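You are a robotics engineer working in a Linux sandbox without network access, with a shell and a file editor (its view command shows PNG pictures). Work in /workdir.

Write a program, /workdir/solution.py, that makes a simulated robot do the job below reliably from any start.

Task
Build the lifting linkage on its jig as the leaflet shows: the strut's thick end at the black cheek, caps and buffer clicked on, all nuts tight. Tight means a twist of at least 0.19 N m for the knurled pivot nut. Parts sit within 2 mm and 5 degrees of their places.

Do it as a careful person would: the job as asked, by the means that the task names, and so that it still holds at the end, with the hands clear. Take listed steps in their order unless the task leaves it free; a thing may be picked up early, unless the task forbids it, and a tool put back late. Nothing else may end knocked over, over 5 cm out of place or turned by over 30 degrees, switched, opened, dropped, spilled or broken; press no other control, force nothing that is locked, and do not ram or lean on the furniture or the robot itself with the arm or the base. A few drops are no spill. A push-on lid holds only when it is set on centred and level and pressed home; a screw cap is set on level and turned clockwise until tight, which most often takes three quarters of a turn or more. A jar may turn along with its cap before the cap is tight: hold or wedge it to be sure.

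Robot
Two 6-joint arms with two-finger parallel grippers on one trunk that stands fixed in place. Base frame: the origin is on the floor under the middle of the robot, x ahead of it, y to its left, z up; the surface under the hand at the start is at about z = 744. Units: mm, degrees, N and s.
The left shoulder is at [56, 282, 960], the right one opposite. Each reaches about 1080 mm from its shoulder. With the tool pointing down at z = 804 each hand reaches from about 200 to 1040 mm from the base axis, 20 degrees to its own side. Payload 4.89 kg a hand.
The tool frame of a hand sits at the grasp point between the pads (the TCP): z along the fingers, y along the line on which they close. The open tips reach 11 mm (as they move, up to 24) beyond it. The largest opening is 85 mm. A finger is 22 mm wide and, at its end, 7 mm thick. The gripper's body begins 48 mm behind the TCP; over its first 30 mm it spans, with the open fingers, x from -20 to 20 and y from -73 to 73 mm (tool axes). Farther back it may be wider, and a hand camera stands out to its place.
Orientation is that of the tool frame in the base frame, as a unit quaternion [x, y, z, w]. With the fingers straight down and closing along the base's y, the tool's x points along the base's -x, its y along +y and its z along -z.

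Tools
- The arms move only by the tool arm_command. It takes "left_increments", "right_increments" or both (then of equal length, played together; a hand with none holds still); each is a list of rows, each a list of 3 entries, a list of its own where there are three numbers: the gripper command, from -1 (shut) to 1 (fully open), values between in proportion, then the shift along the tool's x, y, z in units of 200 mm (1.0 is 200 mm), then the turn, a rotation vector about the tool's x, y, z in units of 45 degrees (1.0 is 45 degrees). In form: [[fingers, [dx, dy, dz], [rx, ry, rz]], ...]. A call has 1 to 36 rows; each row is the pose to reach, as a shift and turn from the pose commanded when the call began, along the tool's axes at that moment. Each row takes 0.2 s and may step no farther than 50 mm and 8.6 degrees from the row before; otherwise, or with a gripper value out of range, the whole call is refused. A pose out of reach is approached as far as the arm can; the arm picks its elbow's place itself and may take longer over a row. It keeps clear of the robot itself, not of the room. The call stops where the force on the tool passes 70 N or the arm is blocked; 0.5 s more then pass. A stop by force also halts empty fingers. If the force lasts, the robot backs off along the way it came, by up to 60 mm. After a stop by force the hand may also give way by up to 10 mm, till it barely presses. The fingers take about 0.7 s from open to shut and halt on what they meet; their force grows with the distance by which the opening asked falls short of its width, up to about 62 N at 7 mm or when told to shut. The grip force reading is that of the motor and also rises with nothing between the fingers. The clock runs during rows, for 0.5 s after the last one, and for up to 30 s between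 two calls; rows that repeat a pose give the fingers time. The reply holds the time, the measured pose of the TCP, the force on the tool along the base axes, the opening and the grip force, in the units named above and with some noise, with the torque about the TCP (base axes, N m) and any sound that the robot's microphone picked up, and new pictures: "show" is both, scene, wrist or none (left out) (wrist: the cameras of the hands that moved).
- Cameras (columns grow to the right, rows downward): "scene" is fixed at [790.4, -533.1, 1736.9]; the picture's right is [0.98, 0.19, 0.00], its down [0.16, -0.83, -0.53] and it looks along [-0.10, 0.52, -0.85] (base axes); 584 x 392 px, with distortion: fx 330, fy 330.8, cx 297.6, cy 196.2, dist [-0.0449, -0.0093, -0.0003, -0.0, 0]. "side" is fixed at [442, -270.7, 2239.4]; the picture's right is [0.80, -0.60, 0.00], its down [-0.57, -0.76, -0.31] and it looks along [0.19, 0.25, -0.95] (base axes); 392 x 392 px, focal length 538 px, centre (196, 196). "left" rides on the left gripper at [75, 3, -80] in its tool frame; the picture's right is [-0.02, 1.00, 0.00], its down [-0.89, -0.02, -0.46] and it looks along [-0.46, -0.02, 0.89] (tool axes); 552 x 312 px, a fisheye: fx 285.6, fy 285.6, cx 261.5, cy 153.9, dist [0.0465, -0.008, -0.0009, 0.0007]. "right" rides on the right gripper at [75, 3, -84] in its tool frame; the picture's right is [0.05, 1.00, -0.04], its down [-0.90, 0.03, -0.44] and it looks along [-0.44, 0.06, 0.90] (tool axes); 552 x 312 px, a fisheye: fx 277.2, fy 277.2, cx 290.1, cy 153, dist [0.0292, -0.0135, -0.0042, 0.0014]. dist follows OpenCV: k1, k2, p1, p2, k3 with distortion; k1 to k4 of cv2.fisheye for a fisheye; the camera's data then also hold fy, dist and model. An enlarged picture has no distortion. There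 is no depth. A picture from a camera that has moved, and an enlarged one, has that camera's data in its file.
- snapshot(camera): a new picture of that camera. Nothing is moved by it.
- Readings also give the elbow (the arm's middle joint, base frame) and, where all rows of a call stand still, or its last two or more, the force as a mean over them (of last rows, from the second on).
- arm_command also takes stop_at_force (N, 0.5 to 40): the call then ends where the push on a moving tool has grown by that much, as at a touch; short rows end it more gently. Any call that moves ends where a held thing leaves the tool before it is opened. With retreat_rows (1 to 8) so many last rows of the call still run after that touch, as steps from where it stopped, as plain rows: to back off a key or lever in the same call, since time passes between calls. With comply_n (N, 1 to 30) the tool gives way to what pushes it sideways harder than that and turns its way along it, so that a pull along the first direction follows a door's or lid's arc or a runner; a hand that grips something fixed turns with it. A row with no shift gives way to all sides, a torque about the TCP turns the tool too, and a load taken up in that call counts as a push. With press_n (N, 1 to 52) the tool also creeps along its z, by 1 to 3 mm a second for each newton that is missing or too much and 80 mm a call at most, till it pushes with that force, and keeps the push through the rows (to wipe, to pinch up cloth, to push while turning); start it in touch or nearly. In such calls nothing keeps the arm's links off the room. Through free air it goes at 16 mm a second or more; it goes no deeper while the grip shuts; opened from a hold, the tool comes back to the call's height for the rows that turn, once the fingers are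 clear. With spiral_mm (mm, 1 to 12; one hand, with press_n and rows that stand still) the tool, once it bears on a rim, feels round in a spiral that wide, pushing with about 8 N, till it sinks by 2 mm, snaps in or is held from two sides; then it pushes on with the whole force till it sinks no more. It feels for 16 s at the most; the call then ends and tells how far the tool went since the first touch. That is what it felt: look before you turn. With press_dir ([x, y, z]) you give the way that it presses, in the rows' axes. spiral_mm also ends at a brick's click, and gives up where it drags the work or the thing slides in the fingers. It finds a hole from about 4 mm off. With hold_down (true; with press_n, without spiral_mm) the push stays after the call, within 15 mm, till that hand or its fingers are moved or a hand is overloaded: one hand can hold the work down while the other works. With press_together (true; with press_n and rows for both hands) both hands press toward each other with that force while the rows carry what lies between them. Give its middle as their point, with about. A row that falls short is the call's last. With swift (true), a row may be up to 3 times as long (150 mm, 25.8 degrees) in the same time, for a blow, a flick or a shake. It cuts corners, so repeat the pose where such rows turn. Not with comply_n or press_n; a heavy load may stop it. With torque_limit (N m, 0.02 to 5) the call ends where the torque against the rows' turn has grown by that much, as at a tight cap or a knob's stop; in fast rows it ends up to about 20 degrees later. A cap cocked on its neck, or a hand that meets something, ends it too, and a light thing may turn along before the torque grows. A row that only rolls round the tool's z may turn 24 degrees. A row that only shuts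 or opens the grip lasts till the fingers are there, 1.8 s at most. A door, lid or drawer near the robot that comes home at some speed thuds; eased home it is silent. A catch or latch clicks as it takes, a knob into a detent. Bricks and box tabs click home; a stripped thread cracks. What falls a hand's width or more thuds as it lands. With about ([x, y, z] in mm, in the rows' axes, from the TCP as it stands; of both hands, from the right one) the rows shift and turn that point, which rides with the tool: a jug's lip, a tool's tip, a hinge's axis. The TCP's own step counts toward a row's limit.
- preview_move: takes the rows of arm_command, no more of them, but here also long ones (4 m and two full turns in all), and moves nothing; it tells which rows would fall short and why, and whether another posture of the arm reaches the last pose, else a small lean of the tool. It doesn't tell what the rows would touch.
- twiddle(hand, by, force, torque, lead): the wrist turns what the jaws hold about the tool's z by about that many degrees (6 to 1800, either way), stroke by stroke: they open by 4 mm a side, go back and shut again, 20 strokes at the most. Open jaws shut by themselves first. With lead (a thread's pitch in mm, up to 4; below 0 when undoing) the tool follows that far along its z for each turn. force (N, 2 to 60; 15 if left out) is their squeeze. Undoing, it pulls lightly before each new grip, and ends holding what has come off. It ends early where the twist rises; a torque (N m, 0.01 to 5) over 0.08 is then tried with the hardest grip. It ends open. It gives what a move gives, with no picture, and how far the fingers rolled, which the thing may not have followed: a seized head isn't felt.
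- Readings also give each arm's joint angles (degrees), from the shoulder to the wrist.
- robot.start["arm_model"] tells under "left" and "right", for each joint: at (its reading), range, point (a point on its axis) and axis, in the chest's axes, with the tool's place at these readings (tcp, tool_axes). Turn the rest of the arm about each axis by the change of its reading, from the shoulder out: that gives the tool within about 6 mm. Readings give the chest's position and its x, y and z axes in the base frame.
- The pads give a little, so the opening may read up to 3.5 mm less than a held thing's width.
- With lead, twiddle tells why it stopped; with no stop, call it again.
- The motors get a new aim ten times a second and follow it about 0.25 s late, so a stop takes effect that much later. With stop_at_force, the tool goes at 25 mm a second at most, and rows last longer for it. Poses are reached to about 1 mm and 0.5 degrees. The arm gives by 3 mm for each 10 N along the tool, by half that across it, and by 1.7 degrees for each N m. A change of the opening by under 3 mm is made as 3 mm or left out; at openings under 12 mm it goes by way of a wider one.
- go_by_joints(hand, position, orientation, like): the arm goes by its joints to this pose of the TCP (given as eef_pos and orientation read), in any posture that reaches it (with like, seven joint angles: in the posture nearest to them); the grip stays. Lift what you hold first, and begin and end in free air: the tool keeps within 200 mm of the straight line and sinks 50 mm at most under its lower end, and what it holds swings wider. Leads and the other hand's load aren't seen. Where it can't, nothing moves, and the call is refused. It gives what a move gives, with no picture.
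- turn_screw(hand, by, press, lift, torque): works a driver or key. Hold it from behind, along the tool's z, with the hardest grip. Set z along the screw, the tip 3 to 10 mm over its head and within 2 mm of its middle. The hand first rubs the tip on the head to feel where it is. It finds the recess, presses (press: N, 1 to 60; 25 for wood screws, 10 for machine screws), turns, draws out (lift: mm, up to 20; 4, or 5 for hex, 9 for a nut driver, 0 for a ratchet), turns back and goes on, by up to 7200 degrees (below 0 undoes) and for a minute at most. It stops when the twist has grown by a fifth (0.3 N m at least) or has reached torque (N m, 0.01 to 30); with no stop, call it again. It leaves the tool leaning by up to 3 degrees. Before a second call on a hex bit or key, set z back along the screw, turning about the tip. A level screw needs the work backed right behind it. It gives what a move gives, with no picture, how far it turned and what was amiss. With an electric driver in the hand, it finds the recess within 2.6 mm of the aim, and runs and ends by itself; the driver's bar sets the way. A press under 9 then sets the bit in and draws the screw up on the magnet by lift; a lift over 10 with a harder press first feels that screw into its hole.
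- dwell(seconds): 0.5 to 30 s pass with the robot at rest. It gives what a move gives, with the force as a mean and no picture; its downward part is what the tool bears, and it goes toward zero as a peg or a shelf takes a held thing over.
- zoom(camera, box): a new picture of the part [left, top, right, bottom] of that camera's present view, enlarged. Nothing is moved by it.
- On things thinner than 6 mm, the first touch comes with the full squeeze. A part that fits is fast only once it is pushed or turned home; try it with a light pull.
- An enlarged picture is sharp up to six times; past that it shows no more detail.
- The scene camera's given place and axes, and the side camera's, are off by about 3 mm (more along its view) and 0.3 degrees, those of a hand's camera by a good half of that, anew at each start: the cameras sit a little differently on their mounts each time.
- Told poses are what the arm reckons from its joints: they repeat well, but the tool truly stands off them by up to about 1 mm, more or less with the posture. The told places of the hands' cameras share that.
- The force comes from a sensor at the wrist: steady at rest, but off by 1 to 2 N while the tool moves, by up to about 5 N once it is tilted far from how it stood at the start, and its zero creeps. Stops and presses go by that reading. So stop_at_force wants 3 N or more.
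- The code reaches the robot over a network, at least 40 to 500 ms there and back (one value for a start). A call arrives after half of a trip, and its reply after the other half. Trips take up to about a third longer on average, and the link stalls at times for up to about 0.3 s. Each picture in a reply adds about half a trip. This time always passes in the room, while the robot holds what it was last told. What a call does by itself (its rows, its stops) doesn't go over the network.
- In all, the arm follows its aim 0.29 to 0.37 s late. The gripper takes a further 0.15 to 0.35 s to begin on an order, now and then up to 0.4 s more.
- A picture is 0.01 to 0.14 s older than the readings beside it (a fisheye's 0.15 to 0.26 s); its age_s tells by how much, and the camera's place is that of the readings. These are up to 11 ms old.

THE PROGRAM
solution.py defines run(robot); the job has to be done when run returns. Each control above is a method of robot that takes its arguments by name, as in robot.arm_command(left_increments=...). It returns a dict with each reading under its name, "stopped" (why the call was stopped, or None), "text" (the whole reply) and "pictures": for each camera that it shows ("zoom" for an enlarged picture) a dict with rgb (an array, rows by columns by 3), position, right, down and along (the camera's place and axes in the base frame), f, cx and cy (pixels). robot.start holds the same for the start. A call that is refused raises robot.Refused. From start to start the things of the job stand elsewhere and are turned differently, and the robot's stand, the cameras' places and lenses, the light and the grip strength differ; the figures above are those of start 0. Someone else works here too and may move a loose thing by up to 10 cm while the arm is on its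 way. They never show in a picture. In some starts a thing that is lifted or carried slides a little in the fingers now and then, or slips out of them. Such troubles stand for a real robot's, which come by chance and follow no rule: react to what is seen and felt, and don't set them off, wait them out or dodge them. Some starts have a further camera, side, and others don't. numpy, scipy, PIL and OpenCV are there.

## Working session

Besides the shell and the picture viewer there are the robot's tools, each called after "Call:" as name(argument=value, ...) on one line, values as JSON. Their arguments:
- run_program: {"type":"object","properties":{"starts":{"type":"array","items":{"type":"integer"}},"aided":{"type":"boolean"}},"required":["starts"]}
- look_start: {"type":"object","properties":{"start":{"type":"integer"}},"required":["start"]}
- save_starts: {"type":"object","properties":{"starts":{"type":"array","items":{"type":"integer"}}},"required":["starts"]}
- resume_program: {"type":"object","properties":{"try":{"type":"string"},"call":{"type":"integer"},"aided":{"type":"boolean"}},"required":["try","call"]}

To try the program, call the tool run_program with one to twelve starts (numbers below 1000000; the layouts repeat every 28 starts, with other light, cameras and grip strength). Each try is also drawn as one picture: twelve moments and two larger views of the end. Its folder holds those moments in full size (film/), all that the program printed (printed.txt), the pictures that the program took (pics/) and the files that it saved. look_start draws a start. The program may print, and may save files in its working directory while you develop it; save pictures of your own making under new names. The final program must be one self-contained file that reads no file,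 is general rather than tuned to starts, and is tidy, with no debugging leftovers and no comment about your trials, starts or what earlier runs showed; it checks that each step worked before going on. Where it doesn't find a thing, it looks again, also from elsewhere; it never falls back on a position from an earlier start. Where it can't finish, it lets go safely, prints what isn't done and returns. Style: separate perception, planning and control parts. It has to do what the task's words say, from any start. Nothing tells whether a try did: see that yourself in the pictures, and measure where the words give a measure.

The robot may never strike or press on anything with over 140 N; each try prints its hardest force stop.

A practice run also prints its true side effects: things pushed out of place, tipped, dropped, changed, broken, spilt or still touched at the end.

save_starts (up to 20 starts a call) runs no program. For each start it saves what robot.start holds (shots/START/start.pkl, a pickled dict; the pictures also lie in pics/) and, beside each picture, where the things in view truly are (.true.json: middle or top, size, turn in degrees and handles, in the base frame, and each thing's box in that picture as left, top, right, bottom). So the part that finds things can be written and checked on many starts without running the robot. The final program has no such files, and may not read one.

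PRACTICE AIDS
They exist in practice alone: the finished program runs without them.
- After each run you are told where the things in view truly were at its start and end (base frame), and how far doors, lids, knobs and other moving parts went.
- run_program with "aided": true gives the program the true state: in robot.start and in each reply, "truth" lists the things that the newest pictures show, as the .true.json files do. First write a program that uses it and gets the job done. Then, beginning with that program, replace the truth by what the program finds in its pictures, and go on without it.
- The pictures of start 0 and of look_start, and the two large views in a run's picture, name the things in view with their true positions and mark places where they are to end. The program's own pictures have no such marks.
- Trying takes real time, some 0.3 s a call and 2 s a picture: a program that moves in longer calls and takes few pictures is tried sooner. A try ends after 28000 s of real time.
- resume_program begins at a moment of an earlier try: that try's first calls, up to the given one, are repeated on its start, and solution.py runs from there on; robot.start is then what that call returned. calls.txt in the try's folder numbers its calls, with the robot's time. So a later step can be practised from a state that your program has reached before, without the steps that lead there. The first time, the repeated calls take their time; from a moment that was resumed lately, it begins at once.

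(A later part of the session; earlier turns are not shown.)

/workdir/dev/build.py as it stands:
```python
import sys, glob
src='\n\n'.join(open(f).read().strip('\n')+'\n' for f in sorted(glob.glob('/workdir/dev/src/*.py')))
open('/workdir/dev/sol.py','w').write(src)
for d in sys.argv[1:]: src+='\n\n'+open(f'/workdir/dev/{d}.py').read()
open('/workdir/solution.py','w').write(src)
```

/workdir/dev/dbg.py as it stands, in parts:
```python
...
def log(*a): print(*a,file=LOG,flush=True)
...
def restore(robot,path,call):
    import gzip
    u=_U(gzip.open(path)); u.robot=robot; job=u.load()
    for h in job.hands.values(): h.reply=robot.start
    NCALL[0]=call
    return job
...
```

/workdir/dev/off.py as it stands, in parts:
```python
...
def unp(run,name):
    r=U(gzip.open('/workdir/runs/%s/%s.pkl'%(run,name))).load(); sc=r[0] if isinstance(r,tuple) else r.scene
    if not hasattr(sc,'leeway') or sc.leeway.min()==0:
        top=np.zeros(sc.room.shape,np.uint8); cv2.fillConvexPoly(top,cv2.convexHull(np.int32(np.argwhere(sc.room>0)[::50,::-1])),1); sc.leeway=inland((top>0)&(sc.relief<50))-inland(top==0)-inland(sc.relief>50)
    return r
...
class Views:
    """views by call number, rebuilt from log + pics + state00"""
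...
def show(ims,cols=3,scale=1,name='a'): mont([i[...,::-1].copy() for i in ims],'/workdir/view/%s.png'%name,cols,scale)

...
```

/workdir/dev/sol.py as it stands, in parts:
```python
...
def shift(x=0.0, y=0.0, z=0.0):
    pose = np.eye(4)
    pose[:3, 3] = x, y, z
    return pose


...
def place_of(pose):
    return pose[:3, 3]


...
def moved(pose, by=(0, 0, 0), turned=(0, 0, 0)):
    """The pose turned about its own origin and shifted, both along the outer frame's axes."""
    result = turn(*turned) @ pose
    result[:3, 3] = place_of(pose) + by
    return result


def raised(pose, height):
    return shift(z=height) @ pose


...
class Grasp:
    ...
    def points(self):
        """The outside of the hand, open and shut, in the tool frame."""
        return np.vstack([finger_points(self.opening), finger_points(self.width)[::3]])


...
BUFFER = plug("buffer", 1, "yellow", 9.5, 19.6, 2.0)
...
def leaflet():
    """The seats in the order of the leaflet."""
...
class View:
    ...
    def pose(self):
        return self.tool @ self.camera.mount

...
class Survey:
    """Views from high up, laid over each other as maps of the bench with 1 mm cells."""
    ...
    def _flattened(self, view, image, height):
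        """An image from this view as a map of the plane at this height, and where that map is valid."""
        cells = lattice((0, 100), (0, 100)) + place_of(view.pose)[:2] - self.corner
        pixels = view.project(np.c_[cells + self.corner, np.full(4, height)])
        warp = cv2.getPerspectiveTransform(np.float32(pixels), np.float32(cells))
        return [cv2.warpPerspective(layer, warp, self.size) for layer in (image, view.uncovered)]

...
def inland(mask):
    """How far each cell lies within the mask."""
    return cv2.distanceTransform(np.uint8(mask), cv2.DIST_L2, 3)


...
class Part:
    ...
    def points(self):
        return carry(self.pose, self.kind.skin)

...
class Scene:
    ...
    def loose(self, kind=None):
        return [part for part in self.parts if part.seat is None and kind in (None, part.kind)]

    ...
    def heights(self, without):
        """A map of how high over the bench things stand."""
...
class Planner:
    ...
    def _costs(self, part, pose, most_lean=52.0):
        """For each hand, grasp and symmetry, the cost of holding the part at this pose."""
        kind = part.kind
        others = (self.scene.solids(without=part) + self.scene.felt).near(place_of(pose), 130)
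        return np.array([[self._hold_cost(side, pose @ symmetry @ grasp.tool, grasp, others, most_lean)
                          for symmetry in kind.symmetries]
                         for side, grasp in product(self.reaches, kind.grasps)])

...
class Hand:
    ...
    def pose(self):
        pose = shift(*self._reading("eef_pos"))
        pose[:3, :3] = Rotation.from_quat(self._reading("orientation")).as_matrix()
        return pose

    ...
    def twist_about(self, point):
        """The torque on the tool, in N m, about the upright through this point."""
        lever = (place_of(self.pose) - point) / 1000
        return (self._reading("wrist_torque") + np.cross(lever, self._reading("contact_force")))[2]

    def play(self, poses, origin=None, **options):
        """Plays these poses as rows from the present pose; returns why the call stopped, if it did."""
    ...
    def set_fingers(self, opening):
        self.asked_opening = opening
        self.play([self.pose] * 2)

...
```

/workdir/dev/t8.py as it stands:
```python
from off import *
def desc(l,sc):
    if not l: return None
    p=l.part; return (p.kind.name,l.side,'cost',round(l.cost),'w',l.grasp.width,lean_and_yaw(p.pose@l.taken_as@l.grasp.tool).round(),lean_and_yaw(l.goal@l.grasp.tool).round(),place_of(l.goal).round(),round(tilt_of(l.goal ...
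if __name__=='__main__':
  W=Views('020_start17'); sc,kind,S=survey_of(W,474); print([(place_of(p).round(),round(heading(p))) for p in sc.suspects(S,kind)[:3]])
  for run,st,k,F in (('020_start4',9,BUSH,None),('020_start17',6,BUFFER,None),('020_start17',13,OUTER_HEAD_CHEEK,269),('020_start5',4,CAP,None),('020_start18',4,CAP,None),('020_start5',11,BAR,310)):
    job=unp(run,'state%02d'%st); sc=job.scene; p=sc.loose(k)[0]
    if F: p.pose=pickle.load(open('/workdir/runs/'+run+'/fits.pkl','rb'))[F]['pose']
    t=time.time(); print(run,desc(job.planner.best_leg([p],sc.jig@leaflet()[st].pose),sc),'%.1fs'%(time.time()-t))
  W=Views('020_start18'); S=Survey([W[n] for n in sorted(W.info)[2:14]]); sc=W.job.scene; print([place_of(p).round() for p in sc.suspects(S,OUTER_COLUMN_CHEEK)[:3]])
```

```bash
cd /workdir && python3 tools/sum.py 027 | cut -c1-1200; for s in 33 37; do echo == $s; tac runs/027_start$s/log.txt | sed '/^SEAT/q' | tac | cut -c1-175 | sed 's/ arm / /' | tail -62 | awk 'NR<=14 || NR>30'; done
```

```text
027_start30 10:pushed [ 1.91 -0.56]; 10:pushed [-0.39 -0.36]; 11:slid F150 0.80>0.70 [-0. 0.04 0. ] [ 0.01 -0.25 -0.04]; 11:pushed [ 1.81 -0.46]; 11:pushed [-0.39 -0.66]; END real 2518 cpu 64 mem 515
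027_start32 2:pushed [ 0.09 -0.22]; 10:pushed [11.99 2.78]; 10:pushed [ 1.59 -0.12]; 10:pushed [ 0.69 -0.42]; 11:SLIP; 11:IF149 0.77 n1086 t1 z-0.3; 11:pushed [-0.41 -0.52]; 13:slid F179 0.86>0.70 [-0.02 -0.06 0. ] [-0.13 0.39 -0.11]; END real 2078 cpu 77 mem 517
027_start33 0:SLIP; 0:IF8 0.65 n1290 t4 z10.5; 2:stop(gas,48); 2:cost27; 2:cost13; 2:pushed [-0.13 -0.23]; 9:SLIP; 9:IF152 0.71 n562 t0 z-1.2; 10:pushed [-0.33 -0.53]; 11:SLIP; 11:IF186 0.77 n1086 t1 z0.3; 11:pushed [-0.53 -0.73]; 15:slid F247 0.72>0.17 [-2.91 0.03 6.74] [ 0.02 -2.67 -0. ]; 15:T'the nut does not get tight',); END real 1794 cpu 101 mem 512
027_start34 0:cost22; 2:pushed [-0.09 -0.29]; 3:pushed [0.02]; 4:stop(eye,16); 5:nofind; END real 398 cpu 51 mem 493
027_start35 1:stop(pinned,24); 2:pushed [-1.26 0.15]; 7:pushed [-0.62]; END real 2794 cpu 67 mem 516
027_start37 1:slid F20 0.65>0.41 [-2.62 0.01 0.54] [ 0.17 11.78 0.53]; 1:slid F22 0.52>0.37 [-1.7 0.03 0.52] [0.1 9.81 0.16]; 2:slid F38 0.89>0.73 [ 2.31 -0.02 -2.41] [ 0. 1.42 -0.01]; 3:pushed [0.07]; 4:pushed [-0.08]; 5:pushed [0.47]; 10:pushed [ 0.97 -0.48]; 11:pushed [-0.13 -0.58]; 12:pushed [-0.23 -0.43]; 14:T'the nut does not get tight',); END real 1665 cpu 58 mem 513
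027_start39 -1:IF0 0.74 n564 t0 z-1.2; -1:IF1 0.80 n563 t0 z-0.6; -1:IF2 0.74 n562 t0 z-0.6; 9:cost19; 10:pushed [-0.32 -0.61]; 11:pushed [ 1.78 -0.07]; 11:pushed [-0.52 -0.27]; END real 2707 cpu 88 mem 505
== 33
  #604 r rows 9 {'swift': 1.0} t 1092.8 r8 p [734.1, 102.6, 831.8] F [-0.4, 0.6, -0.3] M [-0.07, -0.08, -0.02] o 34.4 0.0 
   stroke 3.0 90.5 -85.5 -0.02
  #605 r rows 3  t 1094.1 r1 p [733.9, 102.6, 830.4] F [-0.2, 0.7, -0.9] M [-0.09, -0.05, -0.02] o 34.4 0.1 
  #606 r rows 9 {'swift': 1.0} t 1097.0 r16 p [733.7, 104.3, 829.5] F [-2.2, -2.9, -0.6] M [-0.01, 0.01, 0.0] o 27.9 15.9 
  #607 r rows 9 {'swift': 1.0} t 1099.8 r4 p [734.6, 101.9, 830.2] F [-0.4, 0.0, -1.2] M [0.01, -0.07, -0.01] o 35.3 0.1 
   stroke 2.3 90.5 -85.5 -0.01
  #608 r rows 9 {'swift': 1.0} t 1102.7 r14 p [733.8, 104.7, 831.1] F [-0.8, -1.0, 1.4] M [0.07, -0.01, -0.01] o 26.0 0.1 
  #609 r rows 9 {'swift': 1.0} t 1105.7 r5 p [734.1, 101.9, 830.3] F [0.3, 0.6, -1.1] M [-0.09, 0.05, -0.01] o 35.3 0.1 
   stroke 1.5 90.5 -85.5 -0.01
  #610 r rows 3  t 1107.0 r1 p [734.7, 102.7, 829.1] F [0.2, 0.7, -0.7] M [-0.1, 0.04, -0.03] o 35.3 0.0 
  #611 r rows 9 {'swift': 1.0} t 1110.1 r17 p [734.1, 105.3, 830.8] F [-1.6, -1.1, 3.0] M [0.02, -0.1, -0.01] o 24.4 1.1 
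  #612 r rows 9 {'swift': 1.0} t 1113.1 r5 p [734.1, 102.9, 828.7] F [-0.7, 0.0, -0.7] M [0.02, -0.11, -0.01] o 34.4 0.2 
   stroke 0.8 90.5 -85.5 -0.01
  #613 r rows 9 {'swift': 1.0} t 1116.2 r15 p [733.4, 105.1, 830.1] F [-0.9, 0.7, 0.7] M [-0.14, -0.04, 0.0] o 23.9 0.0 stopped in row 9 (right hand): the held thing left 
   stroke -2.1 90.5 -85.5 -0.01
  #625 r rows 3  t 1146.6 r1 p [733.4, 102.5, 828.3] F [-0.7, 0.2, -1.0] M [-0.02, -0.09, 0.0] o 34.9 0.0 
  #626 r rows 2 {'swift': 1.0} t 1149.1 r13 p [732.4, 103.1, 832.9] F [-0.2, 0.5, 0.5] M [-0.05, -0.02, -0.02] o 0.0 42.5 stopped in row 2 (right hand): the held thing lef
   probe -0.01
  #627 r rows 9 {'swift': 1.0} t 1152.3 r6 p [731.5, 105.8, 832.9] F [-1.1, 0.4, -0.5] M [-0.02, -0.17, -0.02] o 26.0 0.0 
  #628 r rows 9 {'swift': 1.0} t 1155.2 r1 p [733.1, 103.3, 832.4] F [-0.7, -0.1, -0.7] M [0.04, -0.08, -0.02] o 34.9 0.1 
   stroke -2.8 90.5 -85.5 -0.02
  #629 r rows 3  t 1156.5 r1 p [733.4, 102.0, 828.5] F [-0.7, 0.7, -1.1] M [-0.09, -0.09, -0.02] o 34.9 0.0 
  #630 r rows 2 {'swift': 1.0} t 1158.3 r8 p [732.9, 102.3, 832.9] F [-4.0, -0.4, 9.4] M [-0.01, 0.09, 0.0] o 0.0 42.7 
   probe 0.01
  #631 r rows 9 {'swift': 1.0} t 1161.8 r16 p [733.3, 104.8, 829.2] F [0.2, -1.2, 1.4] M [0.0, -0.07, -0.01] o 26.0 0.7 
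  #632 r rows 9 {'swift': 1.0} t 1164.8 r4 p [733.3, 102.1, 828.2] F [-0.8, -0.4, -1.7] M [0.06, -0.13, -0.01] o 35.3 0.1 
   stroke -3.6 90.5 -85.5 -0.01
  #633 r rows 2 {'swift': 1.0} t 1167.2 r11 p [733.3, 101.9, 833.1] F [0.1, 1.1, 0.4] M [-0.12, 0.01, -0.02] o 0.0 41.2 stopped in row 2 (right hand): the held thing left 
   probe -0.01
  #634 r rows 9 {'swift': 1.0} t 1170.3 r6 p [733.1, 105.5, 832.9] F [-0.3, -0.2, -1.1] M [0.06, -0.06, -0.03] o 26.0 0.0 
  #635 r rows 9 {'swift': 1.0} t 1173.3 r1 p [733.4, 101.7, 832.5] F [-0.1, 0.8, -0.6] M [-0.12, -0.01, -0.02] o 34.9 0.1 
   stroke -4.3 90.5 -85.5 -0.02
  #636 r rows 3  t 1174.7 r1 p [733.8, 102.8, 828.4] F [-0.8, 0.4, -0.8] M [-0.07, -0.13, -0.01] o 34.9 0.1 
  #637 r rows 2 {'swift': 1.0} t 1176.2 r8 p [733.7, 103.0, 833.0] F [-0.3, 1.0, 0.2] M [-0.12, -0.06, -0.02] o 0.0 42.5 stopped in row 2 (right hand): the held thing left
   probe 0.00
  #638 r rows 9 {'swift': 1.0} t 1179.3 r7 p [733.5, 106.1, 832.6] F [-0.4, 0.5, -1.3] M [-0.05, -0.07, -0.02] o 26.0 0.1 
  #639 r rows 9 {'swift': 1.0} t 1182.3 r1 p [733.6, 102.8, 832.5] F [-0.4, 0.1, -0.7] M [-0.02, -0.06, -0.02] o 34.9 0.1 
   stroke -5.0 90.5 -85.5 -0.02
  #640 r rows 3  t 1183.6 r1 p [734.3, 102.5, 827.8] F [-0.3, 0.3, -0.3] M [-0.04, -0.04, -0.01] o 34.9 0.0 
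  #641 r rows 2 {'swift': 1.0} t 1185.9 r12 p [734.0, 102.9, 832.8] F [-0.8, 0.0, 0.8] M [0.04, -0.08, -0.01] o 0.0 42.7 stopped in row 2 (right hand): the held thing left
   probe 0.01
TROUBLE Trouble ('the nut does not get tight',)
  #642 r rows 2  t 1187.9 r6 p [734.0, 102.9, 832.8] F [-0.8, -0.1, 0.0] M [0.02, -0.11, -0.01] o 34.9 0.0 
  #643 r rows 5  t 1189.6 r1 p [734.0, 102.9, 867.7] F [-0.5, 0.4, -1.6] M [-0.05, -0.08, -0.05] o 34.9 0.1 
  #644 r rows 21  t 1194.6 r2 p [421.2, -559.8, 1090.0] F [-0.2, 0.4, -0.5] M [-0.03, -0.02, -0.04] o 34.9 0.0 
END real 1794 cpu 101 mem 512
== 37
  #491 l rows 2 {'swift': 1.0} t 933.5 r8 p [854.4, 52.1, 814.4] F [-0.2, 0.0, 0.7] M [-0.05, -0.05, 0.17] o 28.1 33.2 
   probe 0.17
  #492 l rows 2 {'swift': 1.0} t 934.7 r8 p [854.4, 52.2, 814.4] F [0.0, -0.2, 0.5] M [0.02, 0.0, 0.12] o 28.1 33.4 
   probe 0.12
  #493 l rows 2 {'swift': 1.0} t 936.0 r8 p [854.5, 52.2, 814.4] F [-0.2, 0.3, 0.6] M [-0.03, -0.04, 0.08] o 27.6 33.3 
   probe 0.08
  #494 l rows 9 {'swift': 1.0} t 938.6 r17 p [854.2, 51.3, 815.2] F [1.7, 1.3, 0.3] M [0.02, 0.0, 0.15] o 28.1 18.5 
  #495 l rows 9 {'swift': 1.0} t 941.6 r6 p [855.0, 52.8, 814.7] F [-0.4, -0.1, 0.1] M [0.02, -0.03, -0.01] o 35.2 0.0 
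   stroke -2.9 90.5 -85.5 -0.01
  #496 l rows 2 {'swift': 1.0} t 943.2 r6 p [854.5, 52.7, 814.8] F [-0.4, -0.8, 0.1] M [0.04, 0.01, 0.19] o 28.1 32.7 
   probe 0.20
  #497 l rows 2 {'swift': 1.0} t 944.4 r8 p [854.5, 52.8, 814.8] F [0.3, 0.0, 0.3] M [0.04, 0.07, 0.15] o 28.1 32.8 
   probe 0.16
  #498 l rows 2 {'swift': 1.0} t 945.6 r8 p [854.6, 52.7, 814.8] F [-0.2, 0.2, 0.5] M [-0.01, -0.03, 0.13] o 28.1 32.0 
  #507 l rows 9 {'swift': 1.0} t 961.5 r17 p [853.7, 51.3, 815.5] F [0.3, 0.1, 0.4] M [0.08, -0.06, 0.16] o 28.1 18.6 
  #508 l rows 9 {'swift': 1.0} t 964.5 r7 p [854.5, 52.7, 815.0] F [-0.1, 0.1, 0.3] M [-0.01, 0.01, 0.0] o 35.2 0.1 
   stroke -4.3 90.5 -85.5 0.00
  #509 l rows 2 {'swift': 1.0} t 966.3 r6 p [854.2, 52.6, 815.3] F [-3.7, 0.8, 0.6] M [-0.03, 0.07, 0.18] o 28.1 33.0 
   probe 0.18
  #510 l rows 2 {'swift': 1.0} t 967.5 r8 p [854.3, 52.5, 815.3] F [-0.3, -0.4, 0.0] M [-0.04, 0.03, 0.17] o 28.1 33.2 
   probe 0.17
  #511 l rows 2 {'swift': 1.0} t 968.7 r8 p [854.4, 52.6, 815.3] F [-0.3, 0.3, 0.1] M [-0.03, -0.03, 0.16] o 28.1 32.7 
   probe 0.16
  #512 l rows 2 {'swift': 1.0} t 970.0 r8 p [854.5, 52.6, 815.3] F [0.2, 0.4, 0.3] M [-0.05, 0.0, 0.12] o 27.6 32.8 
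   probe 0.12
  #513 l rows 2 {'swift': 1.0} t 971.1 r7 p [854.5, 52.6, 815.3] F [0.0, -0.6, -0.1] M [0.09, -0.02, 0.07] o 27.6 33.0 
   probe 0.07
  #514 l rows 9 {'swift': 1.0} t 973.8 r18 p [853.9, 52.0, 815.3] F [3.4, 1.0, 0.5] M [-0.07, -0.05, 0.16] o 28.1 17.7 
  #515 l rows 9 {'swift': 1.0} t 976.8 r7 p [854.6, 52.6, 815.3] F [0.4, 0.6, 0.7] M [-0.09, 0.08, 0.01] o 35.2 0.1 
   stroke -5.0 90.5 -85.5 0.01
  #516 l rows 2 {'swift': 1.0} t 978.4 r6 p [854.1, 52.4, 815.0] F [-4.0, 0.2, 1.4] M [0.06, 0.02, 0.17] o 28.1 32.5 
   probe 0.16
  #517 l rows 2 {'swift': 1.0} t 979.6 r7 p [854.2, 52.4, 815.0] F [-1.3, -2.8, 0.6] M [0.04, -0.03, 0.15] o 28.1 32.6 
   probe 0.14
  #518 l rows 2 {'swift': 1.0} t 980.8 r7 p [854.3, 52.6, 815.0] F [-0.6, 0.3, 0.2] M [-0.05, -0.03, 0.14] o 28.1 32.8 
   probe 0.13
  #519 l rows 2 {'swift': 1.0} t 982.0 r7 p [854.3, 52.6, 815.0] F [0.1, -0.2, 0.7] M [0.01, 0.0, 0.14] o 27.6 32.6 
   probe 0.13
  #520 l rows 2 {'swift': 1.0} t 983.2 r7 p [854.4, 52.6, 815.0] F [-0.3, 0.0, 0.3] M [0.03, -0.06, 0.09] o 27.6 32.8 
   probe 0.08
TROUBLE Trouble ('the nut does not get tight',)
  #521 l rows 19 {'stop_at_force': 6.0} t 984.7 r8 p [854.4, 52.6, 815.0] F [-0.8, 0.2, 0.6] M [-0.01, -0.12, 0.0] o 27.6 32.9 stopped in row 3 (left hand): the force on t
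  #522 l rows 2  t 986.1 r4 p [854.4, 52.7, 815.0] F [-0.6, -0.2, 0.1] M [0.05, -0.06, 0.0] o 34.8 0.0 
  #523 l rows 5  t 987.9 r1 p [854.4, 52.8, 849.5] F [0.1, 0.3, 0.2] M [-0.06, 0.05, -0.01] o 34.8 0.0 
  #524 l rows 19  t 992.5 r2 p [420.7, 559.5, 1091.5] F [-0.5, -0.2, 0.3] M [0.04, -0.06, 0.0] o 34.8 0.1 
END real 1665 cpu 58 mem 513
```

```bash
cd /workdir; for s in 37 30 32 33 35 39; do echo == $s; grep -B1 -h "probe\|^SEAT 1[4-7]" runs/027_start$s/log.txt | awk '/^SEAT/{printf "\n%s: ",$2} /rows 2 ..swift/{o=$(NF-1); f=$NF; n=$1; if (substr(n,2)+0!=last+1) printf "| "; last=substr(n,2)+0} /probe/{printf "%s(%s,%s) ",$2,o,f}' | cut -c1-900; echo; done
```

```text
== 37

14: | 0.02(27.6,32.7) | 0.16(28.1,32.3) 0.14(28.1,33.1) 0.08(27.6,32.7) | 0.16(28.1,33.1) 0.10(28.1,32.2) 0.11(28.1,33.1) 0.07(27.6,32.7) | 0.15(28.1,32.8) 0.17(28.1,33.2) 0.12(28.1,33.4) 0.08(27.6,33.3) | 0.20(28.1,32.7) 0.16(28.1,32.8) 0.14(28.1,32.0) 0.11(27.6,32.7) 0.07(27.6,33.0) | 0.15(28.1,32.6) 0.14(28.1,33.1) 0.11(28.1,33.1) 0.07(27.6,32.9) | 0.18(28.1,33.0) 0.17(28.1,33.2) 0.16(28.1,32.7) 0.12(27.6,32.8) 0.07(27.6,33.0) | 0.16(28.1,32.5) 0.14(28.1,32.6) 0.13(28.1,32.8) 0.13(27.6,32.6) 0.08(27.6,32.8) 

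== 30

14: | 0.44(27.6,44.2) 
15: | 0.45(27.6,43.8) 
16: | 0.01(27.9,44.1) | 0.48(27.6,43.3) 
17: | 0.05(27.9,43.6) | 0.54(27.3,43.7) 

== 32

14: | 0.77(89,N) 
15: | 0.64(89,N) 
16: | 0.02(89,N) | 0.03(89,N) | 0.64(89,N) 
17: | 0.01(89,N) | 0.03(89,N) | 0.03(89,N) | 0.57(89,N) 

== 33

14: | 0.03(27.5,52.6) | 0.41(27.5,52.9) 
15: | -0.00(measured,one) | 0.01(measured,one) | -0.01(measured,one) | 0.01(0.0,42.7) | -0.01(measured,one) | 0.00(measured,one) | 0.01(measured,one) 

== 35

14: | 0.02(27.6,62.1) | 0.41(27.9,62.0) 
15: | 0.03(27.6,62.1) | 0.40(27.9,61.2) 
16: | 0.47(27.2,61.8) 
17: | 0.05(27.9,61.3) | 0.50(27.9,61.0) 

== 39

14: | 0.03(28.1,64.8) | 0.78(27.7,64.6) 
15: | 0.01(27.7,65.0) | 0.78(27.7,65.0) 
16: | 0.03(27.7,64.8) | 0.65(27.7,65.2) 
17: | 0.02(27.7,65.0) | -0.00(27.1,65.3) | 0.02(28.1,64.8) | 0.02(28.1,64.8) | 0.73(28.1,65.2) 
```

```bash
cd /workdir && sed -n '/^SEAT 15/,/#600/p' runs/027_start33/log.txt | cut -c1-190 | sed 's/ arm / /' | head -36; echo; sed -n '/^SEAT 5/,$p' runs/027_start34/log.txt | cut -c1-190 | uniq | head
```

```text
SEAT 15 knurled pivot nut on the front column pin call 562 cpu 99 {'snapshot': 2, 'arm_command': 1046, 'zoom': 138} t= 997.6
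TROUBLE Trouble ('there is no way to its seat',)
  #563 l rows 18  t 1003.4 r3 p [420.2, 558.6, 1092.2] F [-0.1, -1.1, 0.0] M [0.18, -0.02, -0.03] o 34.4 0.1 
 LEG right knurled pivot nut last cost 2.6 w 28 [ 640. -322.  742.] [-0.  0.  0.] -> [732.6 103.5 794.5] [-0. -0. -3.]
  #564 r rows 14  t 1007.5 r2 p [641.5, -323.6, 833.0] F [-1.1, 0.2, -0.4] M [-0.01, -0.18, 0.01] o 34.4 0.1 
   F238 locate sup 0.62 n 77 [-0.48 -0.06 -0.02] [ 0. -0. -0.]
   F239 locate sup 0.56 n 91 [-0.07  0.01  0.09] [ 0.  0. -0.]
  #566 r rows 5  t 1009.4 r1 p [639.2, -322.3, 789.5] F [-0.8, 0.1, -0.5] M [-0.01, -0.12, 0.0] o 34.4 0.0 
   F240 locate sup 0.65 n 154 [-0.17  0.07  0.42] [-0. -0. -0.]
   F241 locate sup 0.62 n 85 [-0.16  0.04  0.28] [-0. -0. -0.]
  #568 r rows 6 {'stop_at_force': 6.0} t 1011.5 r1 p [639.9, -322.0, 769.4] F [-0.7, -0.3, -0.1] M [0.06, -0.12, 0.01] o 34.4 0.0 
  #569 r rows 2  t 1013.3 r1 p [640.0, -321.9, 769.6] F [-0.3, 0.1, -0.4] M [0.03, -0.05, 0.0] o 27.9 52.9 
   F242 check_hold sup 0.67 n 77 [0.21 0.27 0.  ] [-0.01 -0.01 -0.  ]
   F243 check_hold sup 0.70 n 77 [-2.49  0.24  3.37] [ 0.   -2.74 -0.  ]
  #571 r rows 5  t 1015.4 r2 p [640.1, -321.9, 794.2] F [-0.1, -0.7, -1.4] M [0.1, -0.03, -0.03] o 27.9 52.6 
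   F244 check_hold sup 0.67 n 77 [ 0.02 -0.02  0.  ] [-0.01 -0.01 -0.  ]
   F245 check_hold sup 0.70 n 77 [-3.25 -0.03  4.08] [ 0.02 -3.95 -0.  ]
  #573 r rows 27  t 1021.7 r6 p [733.6, 103.4, 850.7] F [-0.8, -0.8, -1.0] M [0.12, -0.13, 0.0] o 27.5 52.7 
   F246 check_hold sup 0.17 n 76 [0.6  0.07 0.  ] [ 0.02 -0.2  -0.  ]
   F247 check_hold sup 0.72 n 76 [-2.91  0.03  6.74] [ 0.02 -2.67 -0.  ]
   F248 locate_jig sup 0.58 n 258 [-1.    0.32 -0.  ] [-0.   -0.    0.16]
  #576 r rows 3  t 1023.4 r1 p [730.5, 104.3, 846.1] F [-0.1, -0.6, -0.7] M [0.09, -0.01, -0.02] o 27.5 52.6 
  #577 r rows 3  t 1024.7 r1 p [731.2, 104.0, 845.9] F [-0.3, -0.2, -0.3] M [0.04, -0.05, -0.01] o 27.5 53.3 
  #578 r rows 3  t 1026.1 r1 p [731.3, 103.9, 845.9] F [-0.3, -0.3, 0.0] M [0.06, -0.04, -0.02] o 27.5 53.0 
   gap 17.76
  #579 r rows 3 {'stop_at_force': 8.0} t 1027.4 r4 p [732.3, 103.7, 838.1] F [2.9, 0.5, 3.5] M [0.07, -0.21, 0.0] o 27.5 53.6 
   gap 9.97
   gap 9.97
   gap 9.97
   gap 9.97
  #580 r rows 5 {'swift': 1.0} t 1030.3 r20 p [732.7, 105.3, 835.3] F [0.9, -2.7, -0.5] M [0.01, -0.11, -0.01] o 27.5 19.7 
  #581 r rows 9 {'swift': 1.0} t 1033.3 r7 p [732.1, 102.5, 835.6] F [-0.6, -0.1, -0.6] M [0.01, -0.08, -0.02] o 34.9 0.0 
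   stroke 9.6 90.5 -85.5 -0.02
  #582 r rows 3  t 1034.6 r1 p [734.6, 102.2, 837.2] F [-0.4, 0.0, -0.8] M [0.0, -0.06, -0.02] o 34.9 0.1 
  #583 r rows 9 {'swift': 1.0} t 1037.3 r12 p [734.3, 105.1, 838.0] F [0.1, -1.1, 1.2] M [-0.06, 0.08, 0.0] o 25.6 0.1 
  #584 r rows 9 {'swift': 1.0} t 1040.3 r4 p [734.8, 102.8, 837.3] F [-1.0, 0.2, -0.6] M [-0.02, -0.15, -0.03] o 34.9 0.2 

SEAT 5 buffer on its peg call 200 cpu 48 {'snapshot': 1, 'arm_command': 236, 'zoom': 58} t= 354.9
TROUBLE Trouble ('there is no way to its seat',)
TROUBLE Trouble ('no buffer is found within reach',)
  #201 arm r rows 15  t 362.0 r3 p [422.4, -561.6, 1091.4] F [0.6, 0.5, 0.5] M [-0.09, 0.11, 0.0] o 22.4 0.0 
END real 398 cpu 51 mem 493
```

```bash
cd /workdir/dev && grep "LEG" ../runs/027_start34/log.txt ../runs/023_start6/log.txt | cut -c9-170 | head -16; cat > t15.py <<'EOF'
from t8 import *
for run in ('027_start34','023_start6'):
    job=unp(run,'state05'); sc=job.scene; pl=job.planner; p=sc.loose(BUFFER)[0]; goal=sc.jig@leaflet()[5].pose
    print(p.middle,place_of(goal),sc.bench); a=pl._costs(p,p.pose); b=pl._costs(p,goal); print(a.min(1)); print(b.min(1))
    H=sc.heights(None); im=np.dstack([np.uint8(np.clip(H*1.5,0,255))]*3); im[...,1]+=np.uint8((sc.room>0)&(H==0))*40; im[...,0]+=np.uint8(sc.relief==5)*100
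    globals().setdefault('ims',[]).append(np.ascontiguousarray(im.transpose(1,0,2)[::-1,::-1])[0:-60,120:-120])
    if run=='027_start34':
        W=Views(run); S=Survey([W[n] for n in sorted(W.info)[2:14]]); t=0;c=1e-6
        for v in S.views:
            i,va=S._flattened(v,v.rgb,sc.bench); w=inland(va>.9).clip(0,60)[...,None]; t=t+i*w; c=c+w
        ims.append(np.ascontiguousarray(np.uint8(t/c).transpose(1,0,2)[::-1,::-1])[0:-60,120:-120])
show(ims,2,0.5)
EOF
python3 t15.py
```

```text
027_start34/log.txt: LEG left pinned column cheek last cost 22.5 w 12 [890. 131. 745.] [-15.   1. -94.] -> [876.6   8.  756.5] [15. -4. 76.]
027_start34/log.txt: LEG right pinned head cheek last cost 11.2 w 12 [ 802. -432.  746.] [ -0.   0. 102.] -> [ 808.4 -263.5  756.5] [ -0.   0. -59.]
027_start34/log.txt: LEG right gas strut last cost 2.5 w 19 [ 583. -306.  766.] [-0.  0. 63.] -> [ 842.5 -127.7  775.5] [-0.  0. 81.]
027_start34/log.txt: LEG right eye cap last cost 7.4 w 16 [ 629. -354.  747.] [-0. -8. -0.] -> [862.5  -7.  779.5] [ 8. -2. 76.]
027_start34/log.txt: LEG left eye cap stop cost 16.5 w 16 [796. 396. 746.] [ 0. -0.  0.] -> [735.8 -59.7 746.5] [ -0.  -0. -30.]
027_start34/log.txt: LEG right eye cap last cost 3.4 w 16 [736. -60. 746.] [ -0.  -0. -30.] -> [ 822.5 -248.5  779.5] [ -0.   0. -29.]
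023_start6/log.txt: LEG left pinned column cheek last cost 22.0 w 12 [890. 131. 747.] [-15.   1. -93.] -> [877.1   8.2 757. ] [15. -4. 76.]
023_start6/log.txt: LEG right pinned head cheek last cost 11.2 w 12 [ 803. -431.  746.] [ -0.  -0. 103.] -> [ 809.3 -263.4  757. ] [  0.  -0. -59.]
023_start6/log.txt: LEG right gas strut last cost 2.6 w 19 [ 584. -306.  766.] [ 0.  0. 63.] -> [ 843.2 -127.6  776. ] [ 0. -0. 81.]
023_start6/log.txt: LEG right eye cap last cost 7.4 w 16 [ 630. -354.  746.] [-0. -8.  0.] -> [863.   -6.8 780. ] [ 8. -2. 76.]
023_start6/log.txt: LEG left eye cap stop cost 16.5 w 16 [796. 396. 746.] [ 0. -0.  0.] -> [736.4 -59.8 747. ] [ -0.  -0. -30.]
023_start6/log.txt: LEG right eye cap last cost 3.3 w 16 [736. -60. 747.] [ -0.  -0. -30.] -> [ 823.4 -248.4  780. ] [  0.  -0. -29.]
023_start6/log.txt: LEG left buffer last cost 24.0 w 19 [1019.   71.  747.] [ -8. -31. -15.] -> [880.4  21.8 765. ] [-32.  -1. -89.]
023_start6/log.txt: LEG right flanged bush last cost 14.4 w 19 [ 696. -109.  744.] [  0. -16.  -0.] -> [917.8  -1.9 765. ] [  4. -15.  16.]
023_start6/log.txt: LEG left flanged bush last cost 7.6 w 19 [ 595. -120.  746.] [-0.  0. 15.] -> [836.3  18.4 765. ] [  0.  -0. -29.]
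023_start6/log.txt: LEG right flanged bush last cost 6.8 w 19 [ 721. -366.  744.] [ 0. -0. 15.] -> [ 850.1 -273.6  765. ] [  0.  -0. -29.]
[1021.31   70.2   753.75] [880.01  21.62 764.49] 746.494953549987
[inf inf inf inf inf inf inf inf inf inf inf inf inf inf inf inf inf inf inf inf inf inf]
[16.91 13.29 10.2   6.66  5.09   inf  8.62  8.83 10.7  13.37 16.99   inf 15.9   9.98  6.43  5.79   inf 10.89   inf   inf   inf   inf]
[1019.38   70.73  756.87] [880.44  21.83 765.05] 747.0496280898417
[14.1  10.72   inf   inf   inf   inf   inf   inf   inf 15.3  17.77   inf   inf   inf   inf   inf   inf   inf   inf   inf   inf   inf]
[16.91 13.29 10.21  6.67  5.11   inf  8.67  8.84 10.71 13.38 16.99   inf 15.91  9.98  6.44  5.84   inf 10.93   inf   inf   inf   inf]
```

View /workdir/view/a.png

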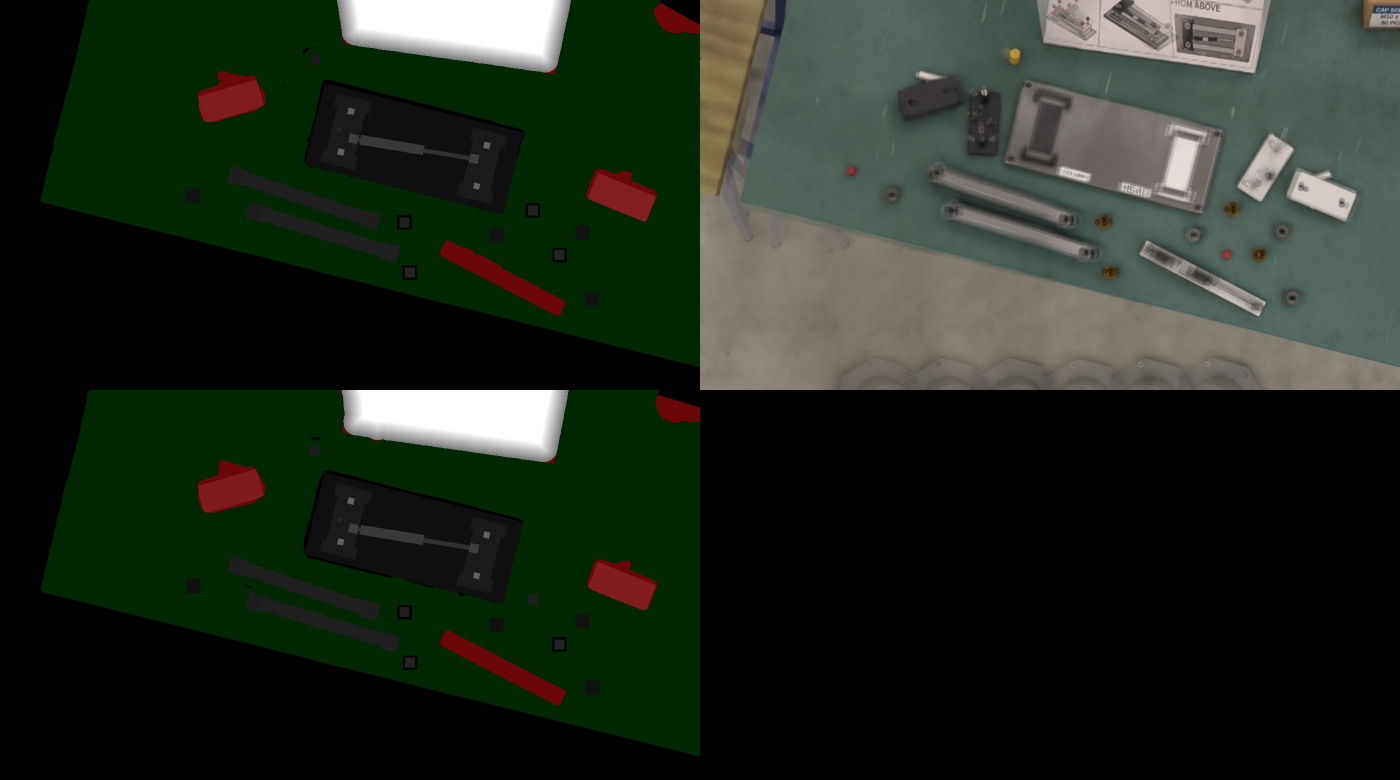

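```bash
cd /workdir/dev && cat > t15.py <<'EOF'
from t8 import *
job=unp('027_start34','state05'); sc=job.scene; pl=job.planner; p=sc.loose(BUFFER)[0]
p.pose=raised(p.pose,sc.bench-p.points[:,2].min()); print(pl._costs(p,p.pose).min(1))
for d in sorted(glob.glob('/workdir/runs/02[1357]_*')):
    sc=unp(d.split('/')[-1],'state00').scene; z=np.array([p.pose[2,3]-sc.bench-p.kind.rests[0] for p in sc.parts]); print(d[-7:],z.min().round(1),z.max().round(1),end='; ')
EOF
python3 t15.py; echo; sed -n '/^SEAT 14/,/#490/p' ../runs/027_start37/log.txt | cut -c1-140 | sed 's/ arm / /' | tail -24
```

```text
[14.12 10.82   inf   inf   inf   inf   inf   inf   inf 15.56 17.81   inf   inf   inf   inf   inf   inf   inf   inf   inf   inf   inf]
start10 -5.9 0.6; start12 -10.0 0.5; start13 -10.9 0.9; start18 -2.2 1.2; start19 -1.5 0.9; _start2 -2.1 0.6; _start8 -2.5 0.9; _start1 -1.5 0.2; start11 -1.9 1.2; start13 -11.1 0.7; start18 -2.1 1.3; _start4 -0.9 1.5; _start5 -9.6 0.4; _start6 -3.3 0.0; start17 -6.9 0.6; start29 -2.5 0.3; start31 -1.3 1.0; start33 -9.6 0.6; start36 -1.7 0.8; start38 -5.4 1.0; _start5 -9.6 0.6; start30 -2.1 0.1; start32 -1.3 0.5; start33 -9.7 0.5; start34 -2.5 0.6; start35 -2.7 0.9; start37 -2.0 0.4; start39 -1.4 0.9; 
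  #477 l rows 9 {'swift': 1.0} t 906.6 r20 p [854.1, 50.3, 815.0] F [0.2, 0.5, 0.5] M [-0.06, 0.05, 0.13] o 28.1 20.8 
  #478 l rows 9 {'swift': 1.0} t 909.7 r7 p [854.9, 52.4, 814.6] F [0.0, 0.1, 0.8] M [-0.02, 0.01, 0.0] o 35.2 0.0 
   stroke -0.8 90.5 -85.5 0.00
  #479 l rows 2 {'swift': 1.0} t 911.3 r5 p [854.5, 51.9, 814.8] F [-3.2, 0.8, 1.4] M [-0.06, 0.1, 0.16] o 28.1 32.3 
   probe 0.16
  #480 l rows 2 {'swift': 1.0} t 912.5 r8 p [854.4, 51.8, 814.9] F [-0.7, -0.1, 0.3] M [-0.01, 0.06, 0.14] o 28.1 33.1 
   probe 0.14
  #481 l rows 2 {'swift': 1.0} t 913.7 r8 p [854.5, 52.0, 814.9] F [-4.2, 1.0, 1.1] M [0.05, -0.01, 0.08] o 27.6 32.7 
   probe 0.08
  #482 l rows 9 {'swift': 1.0} t 916.7 r20 p [854.2, 50.6, 815.0] F [1.8, 2.4, 0.6] M [-0.03, 0.0, 0.12] o 28.1 18.3 
  #483 l rows 9 {'swift': 1.0} t 919.7 r6 p [854.7, 52.4, 814.9] F [0.1, 0.7, 0.7] M [-0.12, 0.05, 0.01] o 35.2 0.1 
   stroke -1.5 90.5 -85.5 0.01
  #484 l rows 2 {'swift': 1.0} t 921.3 r6 p [854.2, 52.0, 815.0] F [-4.1, 0.8, 1.0] M [-0.03, 0.03, 0.17] o 28.1 33.1 
   probe 0.16
  #485 l rows 2 {'swift': 1.0} t 922.5 r8 p [854.3, 52.2, 815.0] F [-4.9, 0.3, 1.5] M [0.03, 0.01, 0.11] o 28.1 32.2 
   probe 0.10
  #486 l rows 2 {'swift': 1.0} t 923.8 r8 p [854.3, 52.3, 815.0] F [-1.1, 0.1, 0.6] M [-0.04, -0.04, 0.12] o 28.1 33.1 
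   probe 0.11
  #487 l rows 2 {'swift': 1.0} t 925.0 r8 p [854.3, 52.3, 815.0] F [-0.4, 0.1, 0.5] M [0.0, -0.04, 0.08] o 27.6 32.7 
   probe 0.07
  #488 l rows 9 {'swift': 1.0} t 927.7 r18 p [854.1, 50.9, 814.9] F [3.3, -0.7, 0.2] M [-0.01, -0.07, 0.13] o 28.1 17.9 
  #489 l rows 9 {'swift': 1.0} t 930.7 r7 p [855.3, 52.6, 814.3] F [-0.7, 0.0, 0.1] M [0.01, -0.09, 0.0] o 35.2 0.1 
   stroke -2.2 90.5 -85.5 0.00
  #490 l rows 2 {'swift': 1.0} t 932.3 r6 p [854.5, 52.1, 814.4] F [-3.0, 1.1, 1.6] M [-0.05, 0.08, 0.15] o 28.1 32.8 
```

```bash
cd /workdir/dev && cat > drv.py <<'EOF'
def go(robot):
    job=restore(robot,'/workdir/runs/027_start37/state14.pkl',478)
    h=job.hands['left']; T0=h.pose.copy(); T0[:2,3]=(854.3,52.2); c=place_of(T0)
    def at(a,d=(0,0,0)): return moved(T0,(0,0,0),(0,0,-a))@shift(*d)
    def nut(tag):
        r=robot.snapshot(camera='left'); t=[x for x in r.get('truth',[]) if 'nut' in str(x.get('name',x))]
        log('==',tag,'twist %.2f'%h.twist_about(c),[{k:v for k,v in x.items() if 'turn' in k or 'middle' in k} for x in t][:1])
    def reset(): h.set_fingers(35); h.go(at(0)); h.set_fingers(0)
    nut('start'); reset(); nut('shut')
    a=0
    for step in (1.5,1.5,1.5,1.5,1.5,1.5,3,3,3,6,6,12,22):
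        h.play([at(a),at(a+step)],origin=at(a),swift=True); a+=step; log('== step',step,'%.2f'%h.twist_about(c))
    nut('steps')
    for lim,pace in ((.2,2),(.25,2),(.3,2),(.3,6),(.4,6)):
        reset(); s=h.play([at(pace*i) for i in range(1,11)],torque_limit=lim); nut('limit %s %s %s'%(lim,pace,s))
    for d in ((0,3,0),(0,6,0),(2,0,0)):
        reset(); h.play([at(0,d)]*2); a=0
        for step in (1.5,1.5,1.5,3,3):
            h.play([at(a,d),at(a+step,d)],origin=at(a,d),swift=True); a+=step
        nut('side %s'%(d,))
    h.set_fingers(35); h.go(at(0))
    for tq in (.25,.4):
        h.reply=robot.twiddle(hand='left',by=180,force=20,torque=tq,lead=0.01); log(h.reply['text'][-400:]); nut('twiddle')
EOF
python3 build.py dbg drv
```

```text
(no output)
```

Call:
resume_program(try="027_start37", call=478, aided=true)

```text
start 37: the program ran to its end; ended at 1046 s after 80 calls; force stops 0; side effects: the hand isn't clear of lk column top; picture: runs/028_start37/film.png
truly, at the start (base frame, mm): pinned column cheek middle [768.0, 203.0, 765.0], turned 86.0 degrees; outer column cheek middle [830.0, 295.0, 752.0], turned -86.0 degrees; flanged bush middle [660.0, -148.0, 749.0], turned -152.0 degrees; flanged bush middle [643.0, -202.0, 749.0], turned 159.0 degrees; pinned head cheek middle [856.0, -330.0, 765.0], turned -85.0 degrees; outer head cheek middle [800.0, -489.0, 752.0], turned -6.0 degrees; flanged bush middle [545.0, -396.0, 749.0], turned -16.0 degrees; flanged bush middle [573.0, -549.0, 749.0], turned 54.0 degrees; gas strut middle [594.0, -240.0, 756.0], turned -94.0 degrees; linkage bar middle [574.0, 158.0, 747.0], turned -91.0 degrees; linkage bar middle [643.0, 76.0, 747.0], turned -94.0 degrees; eye cap middle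 [702.0, -415.0, 741.0], turned -95.0 degrees; knurled pivot nut middle [652.0, 304.0, 742.0], turned 21.0 degrees; knurled pivot nut middle [681.0, 369.0, 742.0], turned 123.0 degrees; eye cap middle [666.0, -364.0, 741.0], turned 58.0 degrees; knurled pivot nut middle [792.0, -393.0, 742.0], turned 3.0 degrees
truly, at the end (base frame, mm): pinned column cheek middle [812.0, 53.0, 775.0], turned -92.0 degrees; outer column cheek middle [812.0, 53.0, 784.0], turned -93.0 degrees; flanged bush middle [854.0, 51.0, 767.0], turned -170.0 degrees; flanged bush middle [770.0, 54.0, 767.0], turned 142.0 degrees; pinned head cheek middle [801.0, -227.0, 775.0], turned -92.0 degrees; outer head cheek middle [802.0, -227.0, 784.0], turned -92.0 degrees; flanged bush middle [844.0, -229.0, 767.0], turned -33.0 degrees; gas strut middle [807.0, -87.0, 765.0], turned -87.0 degrees; linkage bar middle [765.0, -86.0, 768.0], turned -92.0 degrees; linkage bar middle [849.0, -89.0, 768.0], turned -92.0 degrees; knurled pivot nut middle [853.0, 51.0, 794.0], turned -5.0 degrees; knurled pivot nut middle [681.0, 369.0, 742.0], turned 123.0 degrees; knurled pivot nut middle [792.0, -393.0, 742.0], turned 3.0 degrees; knurled pivot nut middle [633.0, -591.0, 742.0], turned -115.0 degrees; stop buffer middle [812.0, 67.0, 765.0], turned -165.0 degrees; cheek rest middle [830.0, 296.0, 742.0], turned -86.0 degrees
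```

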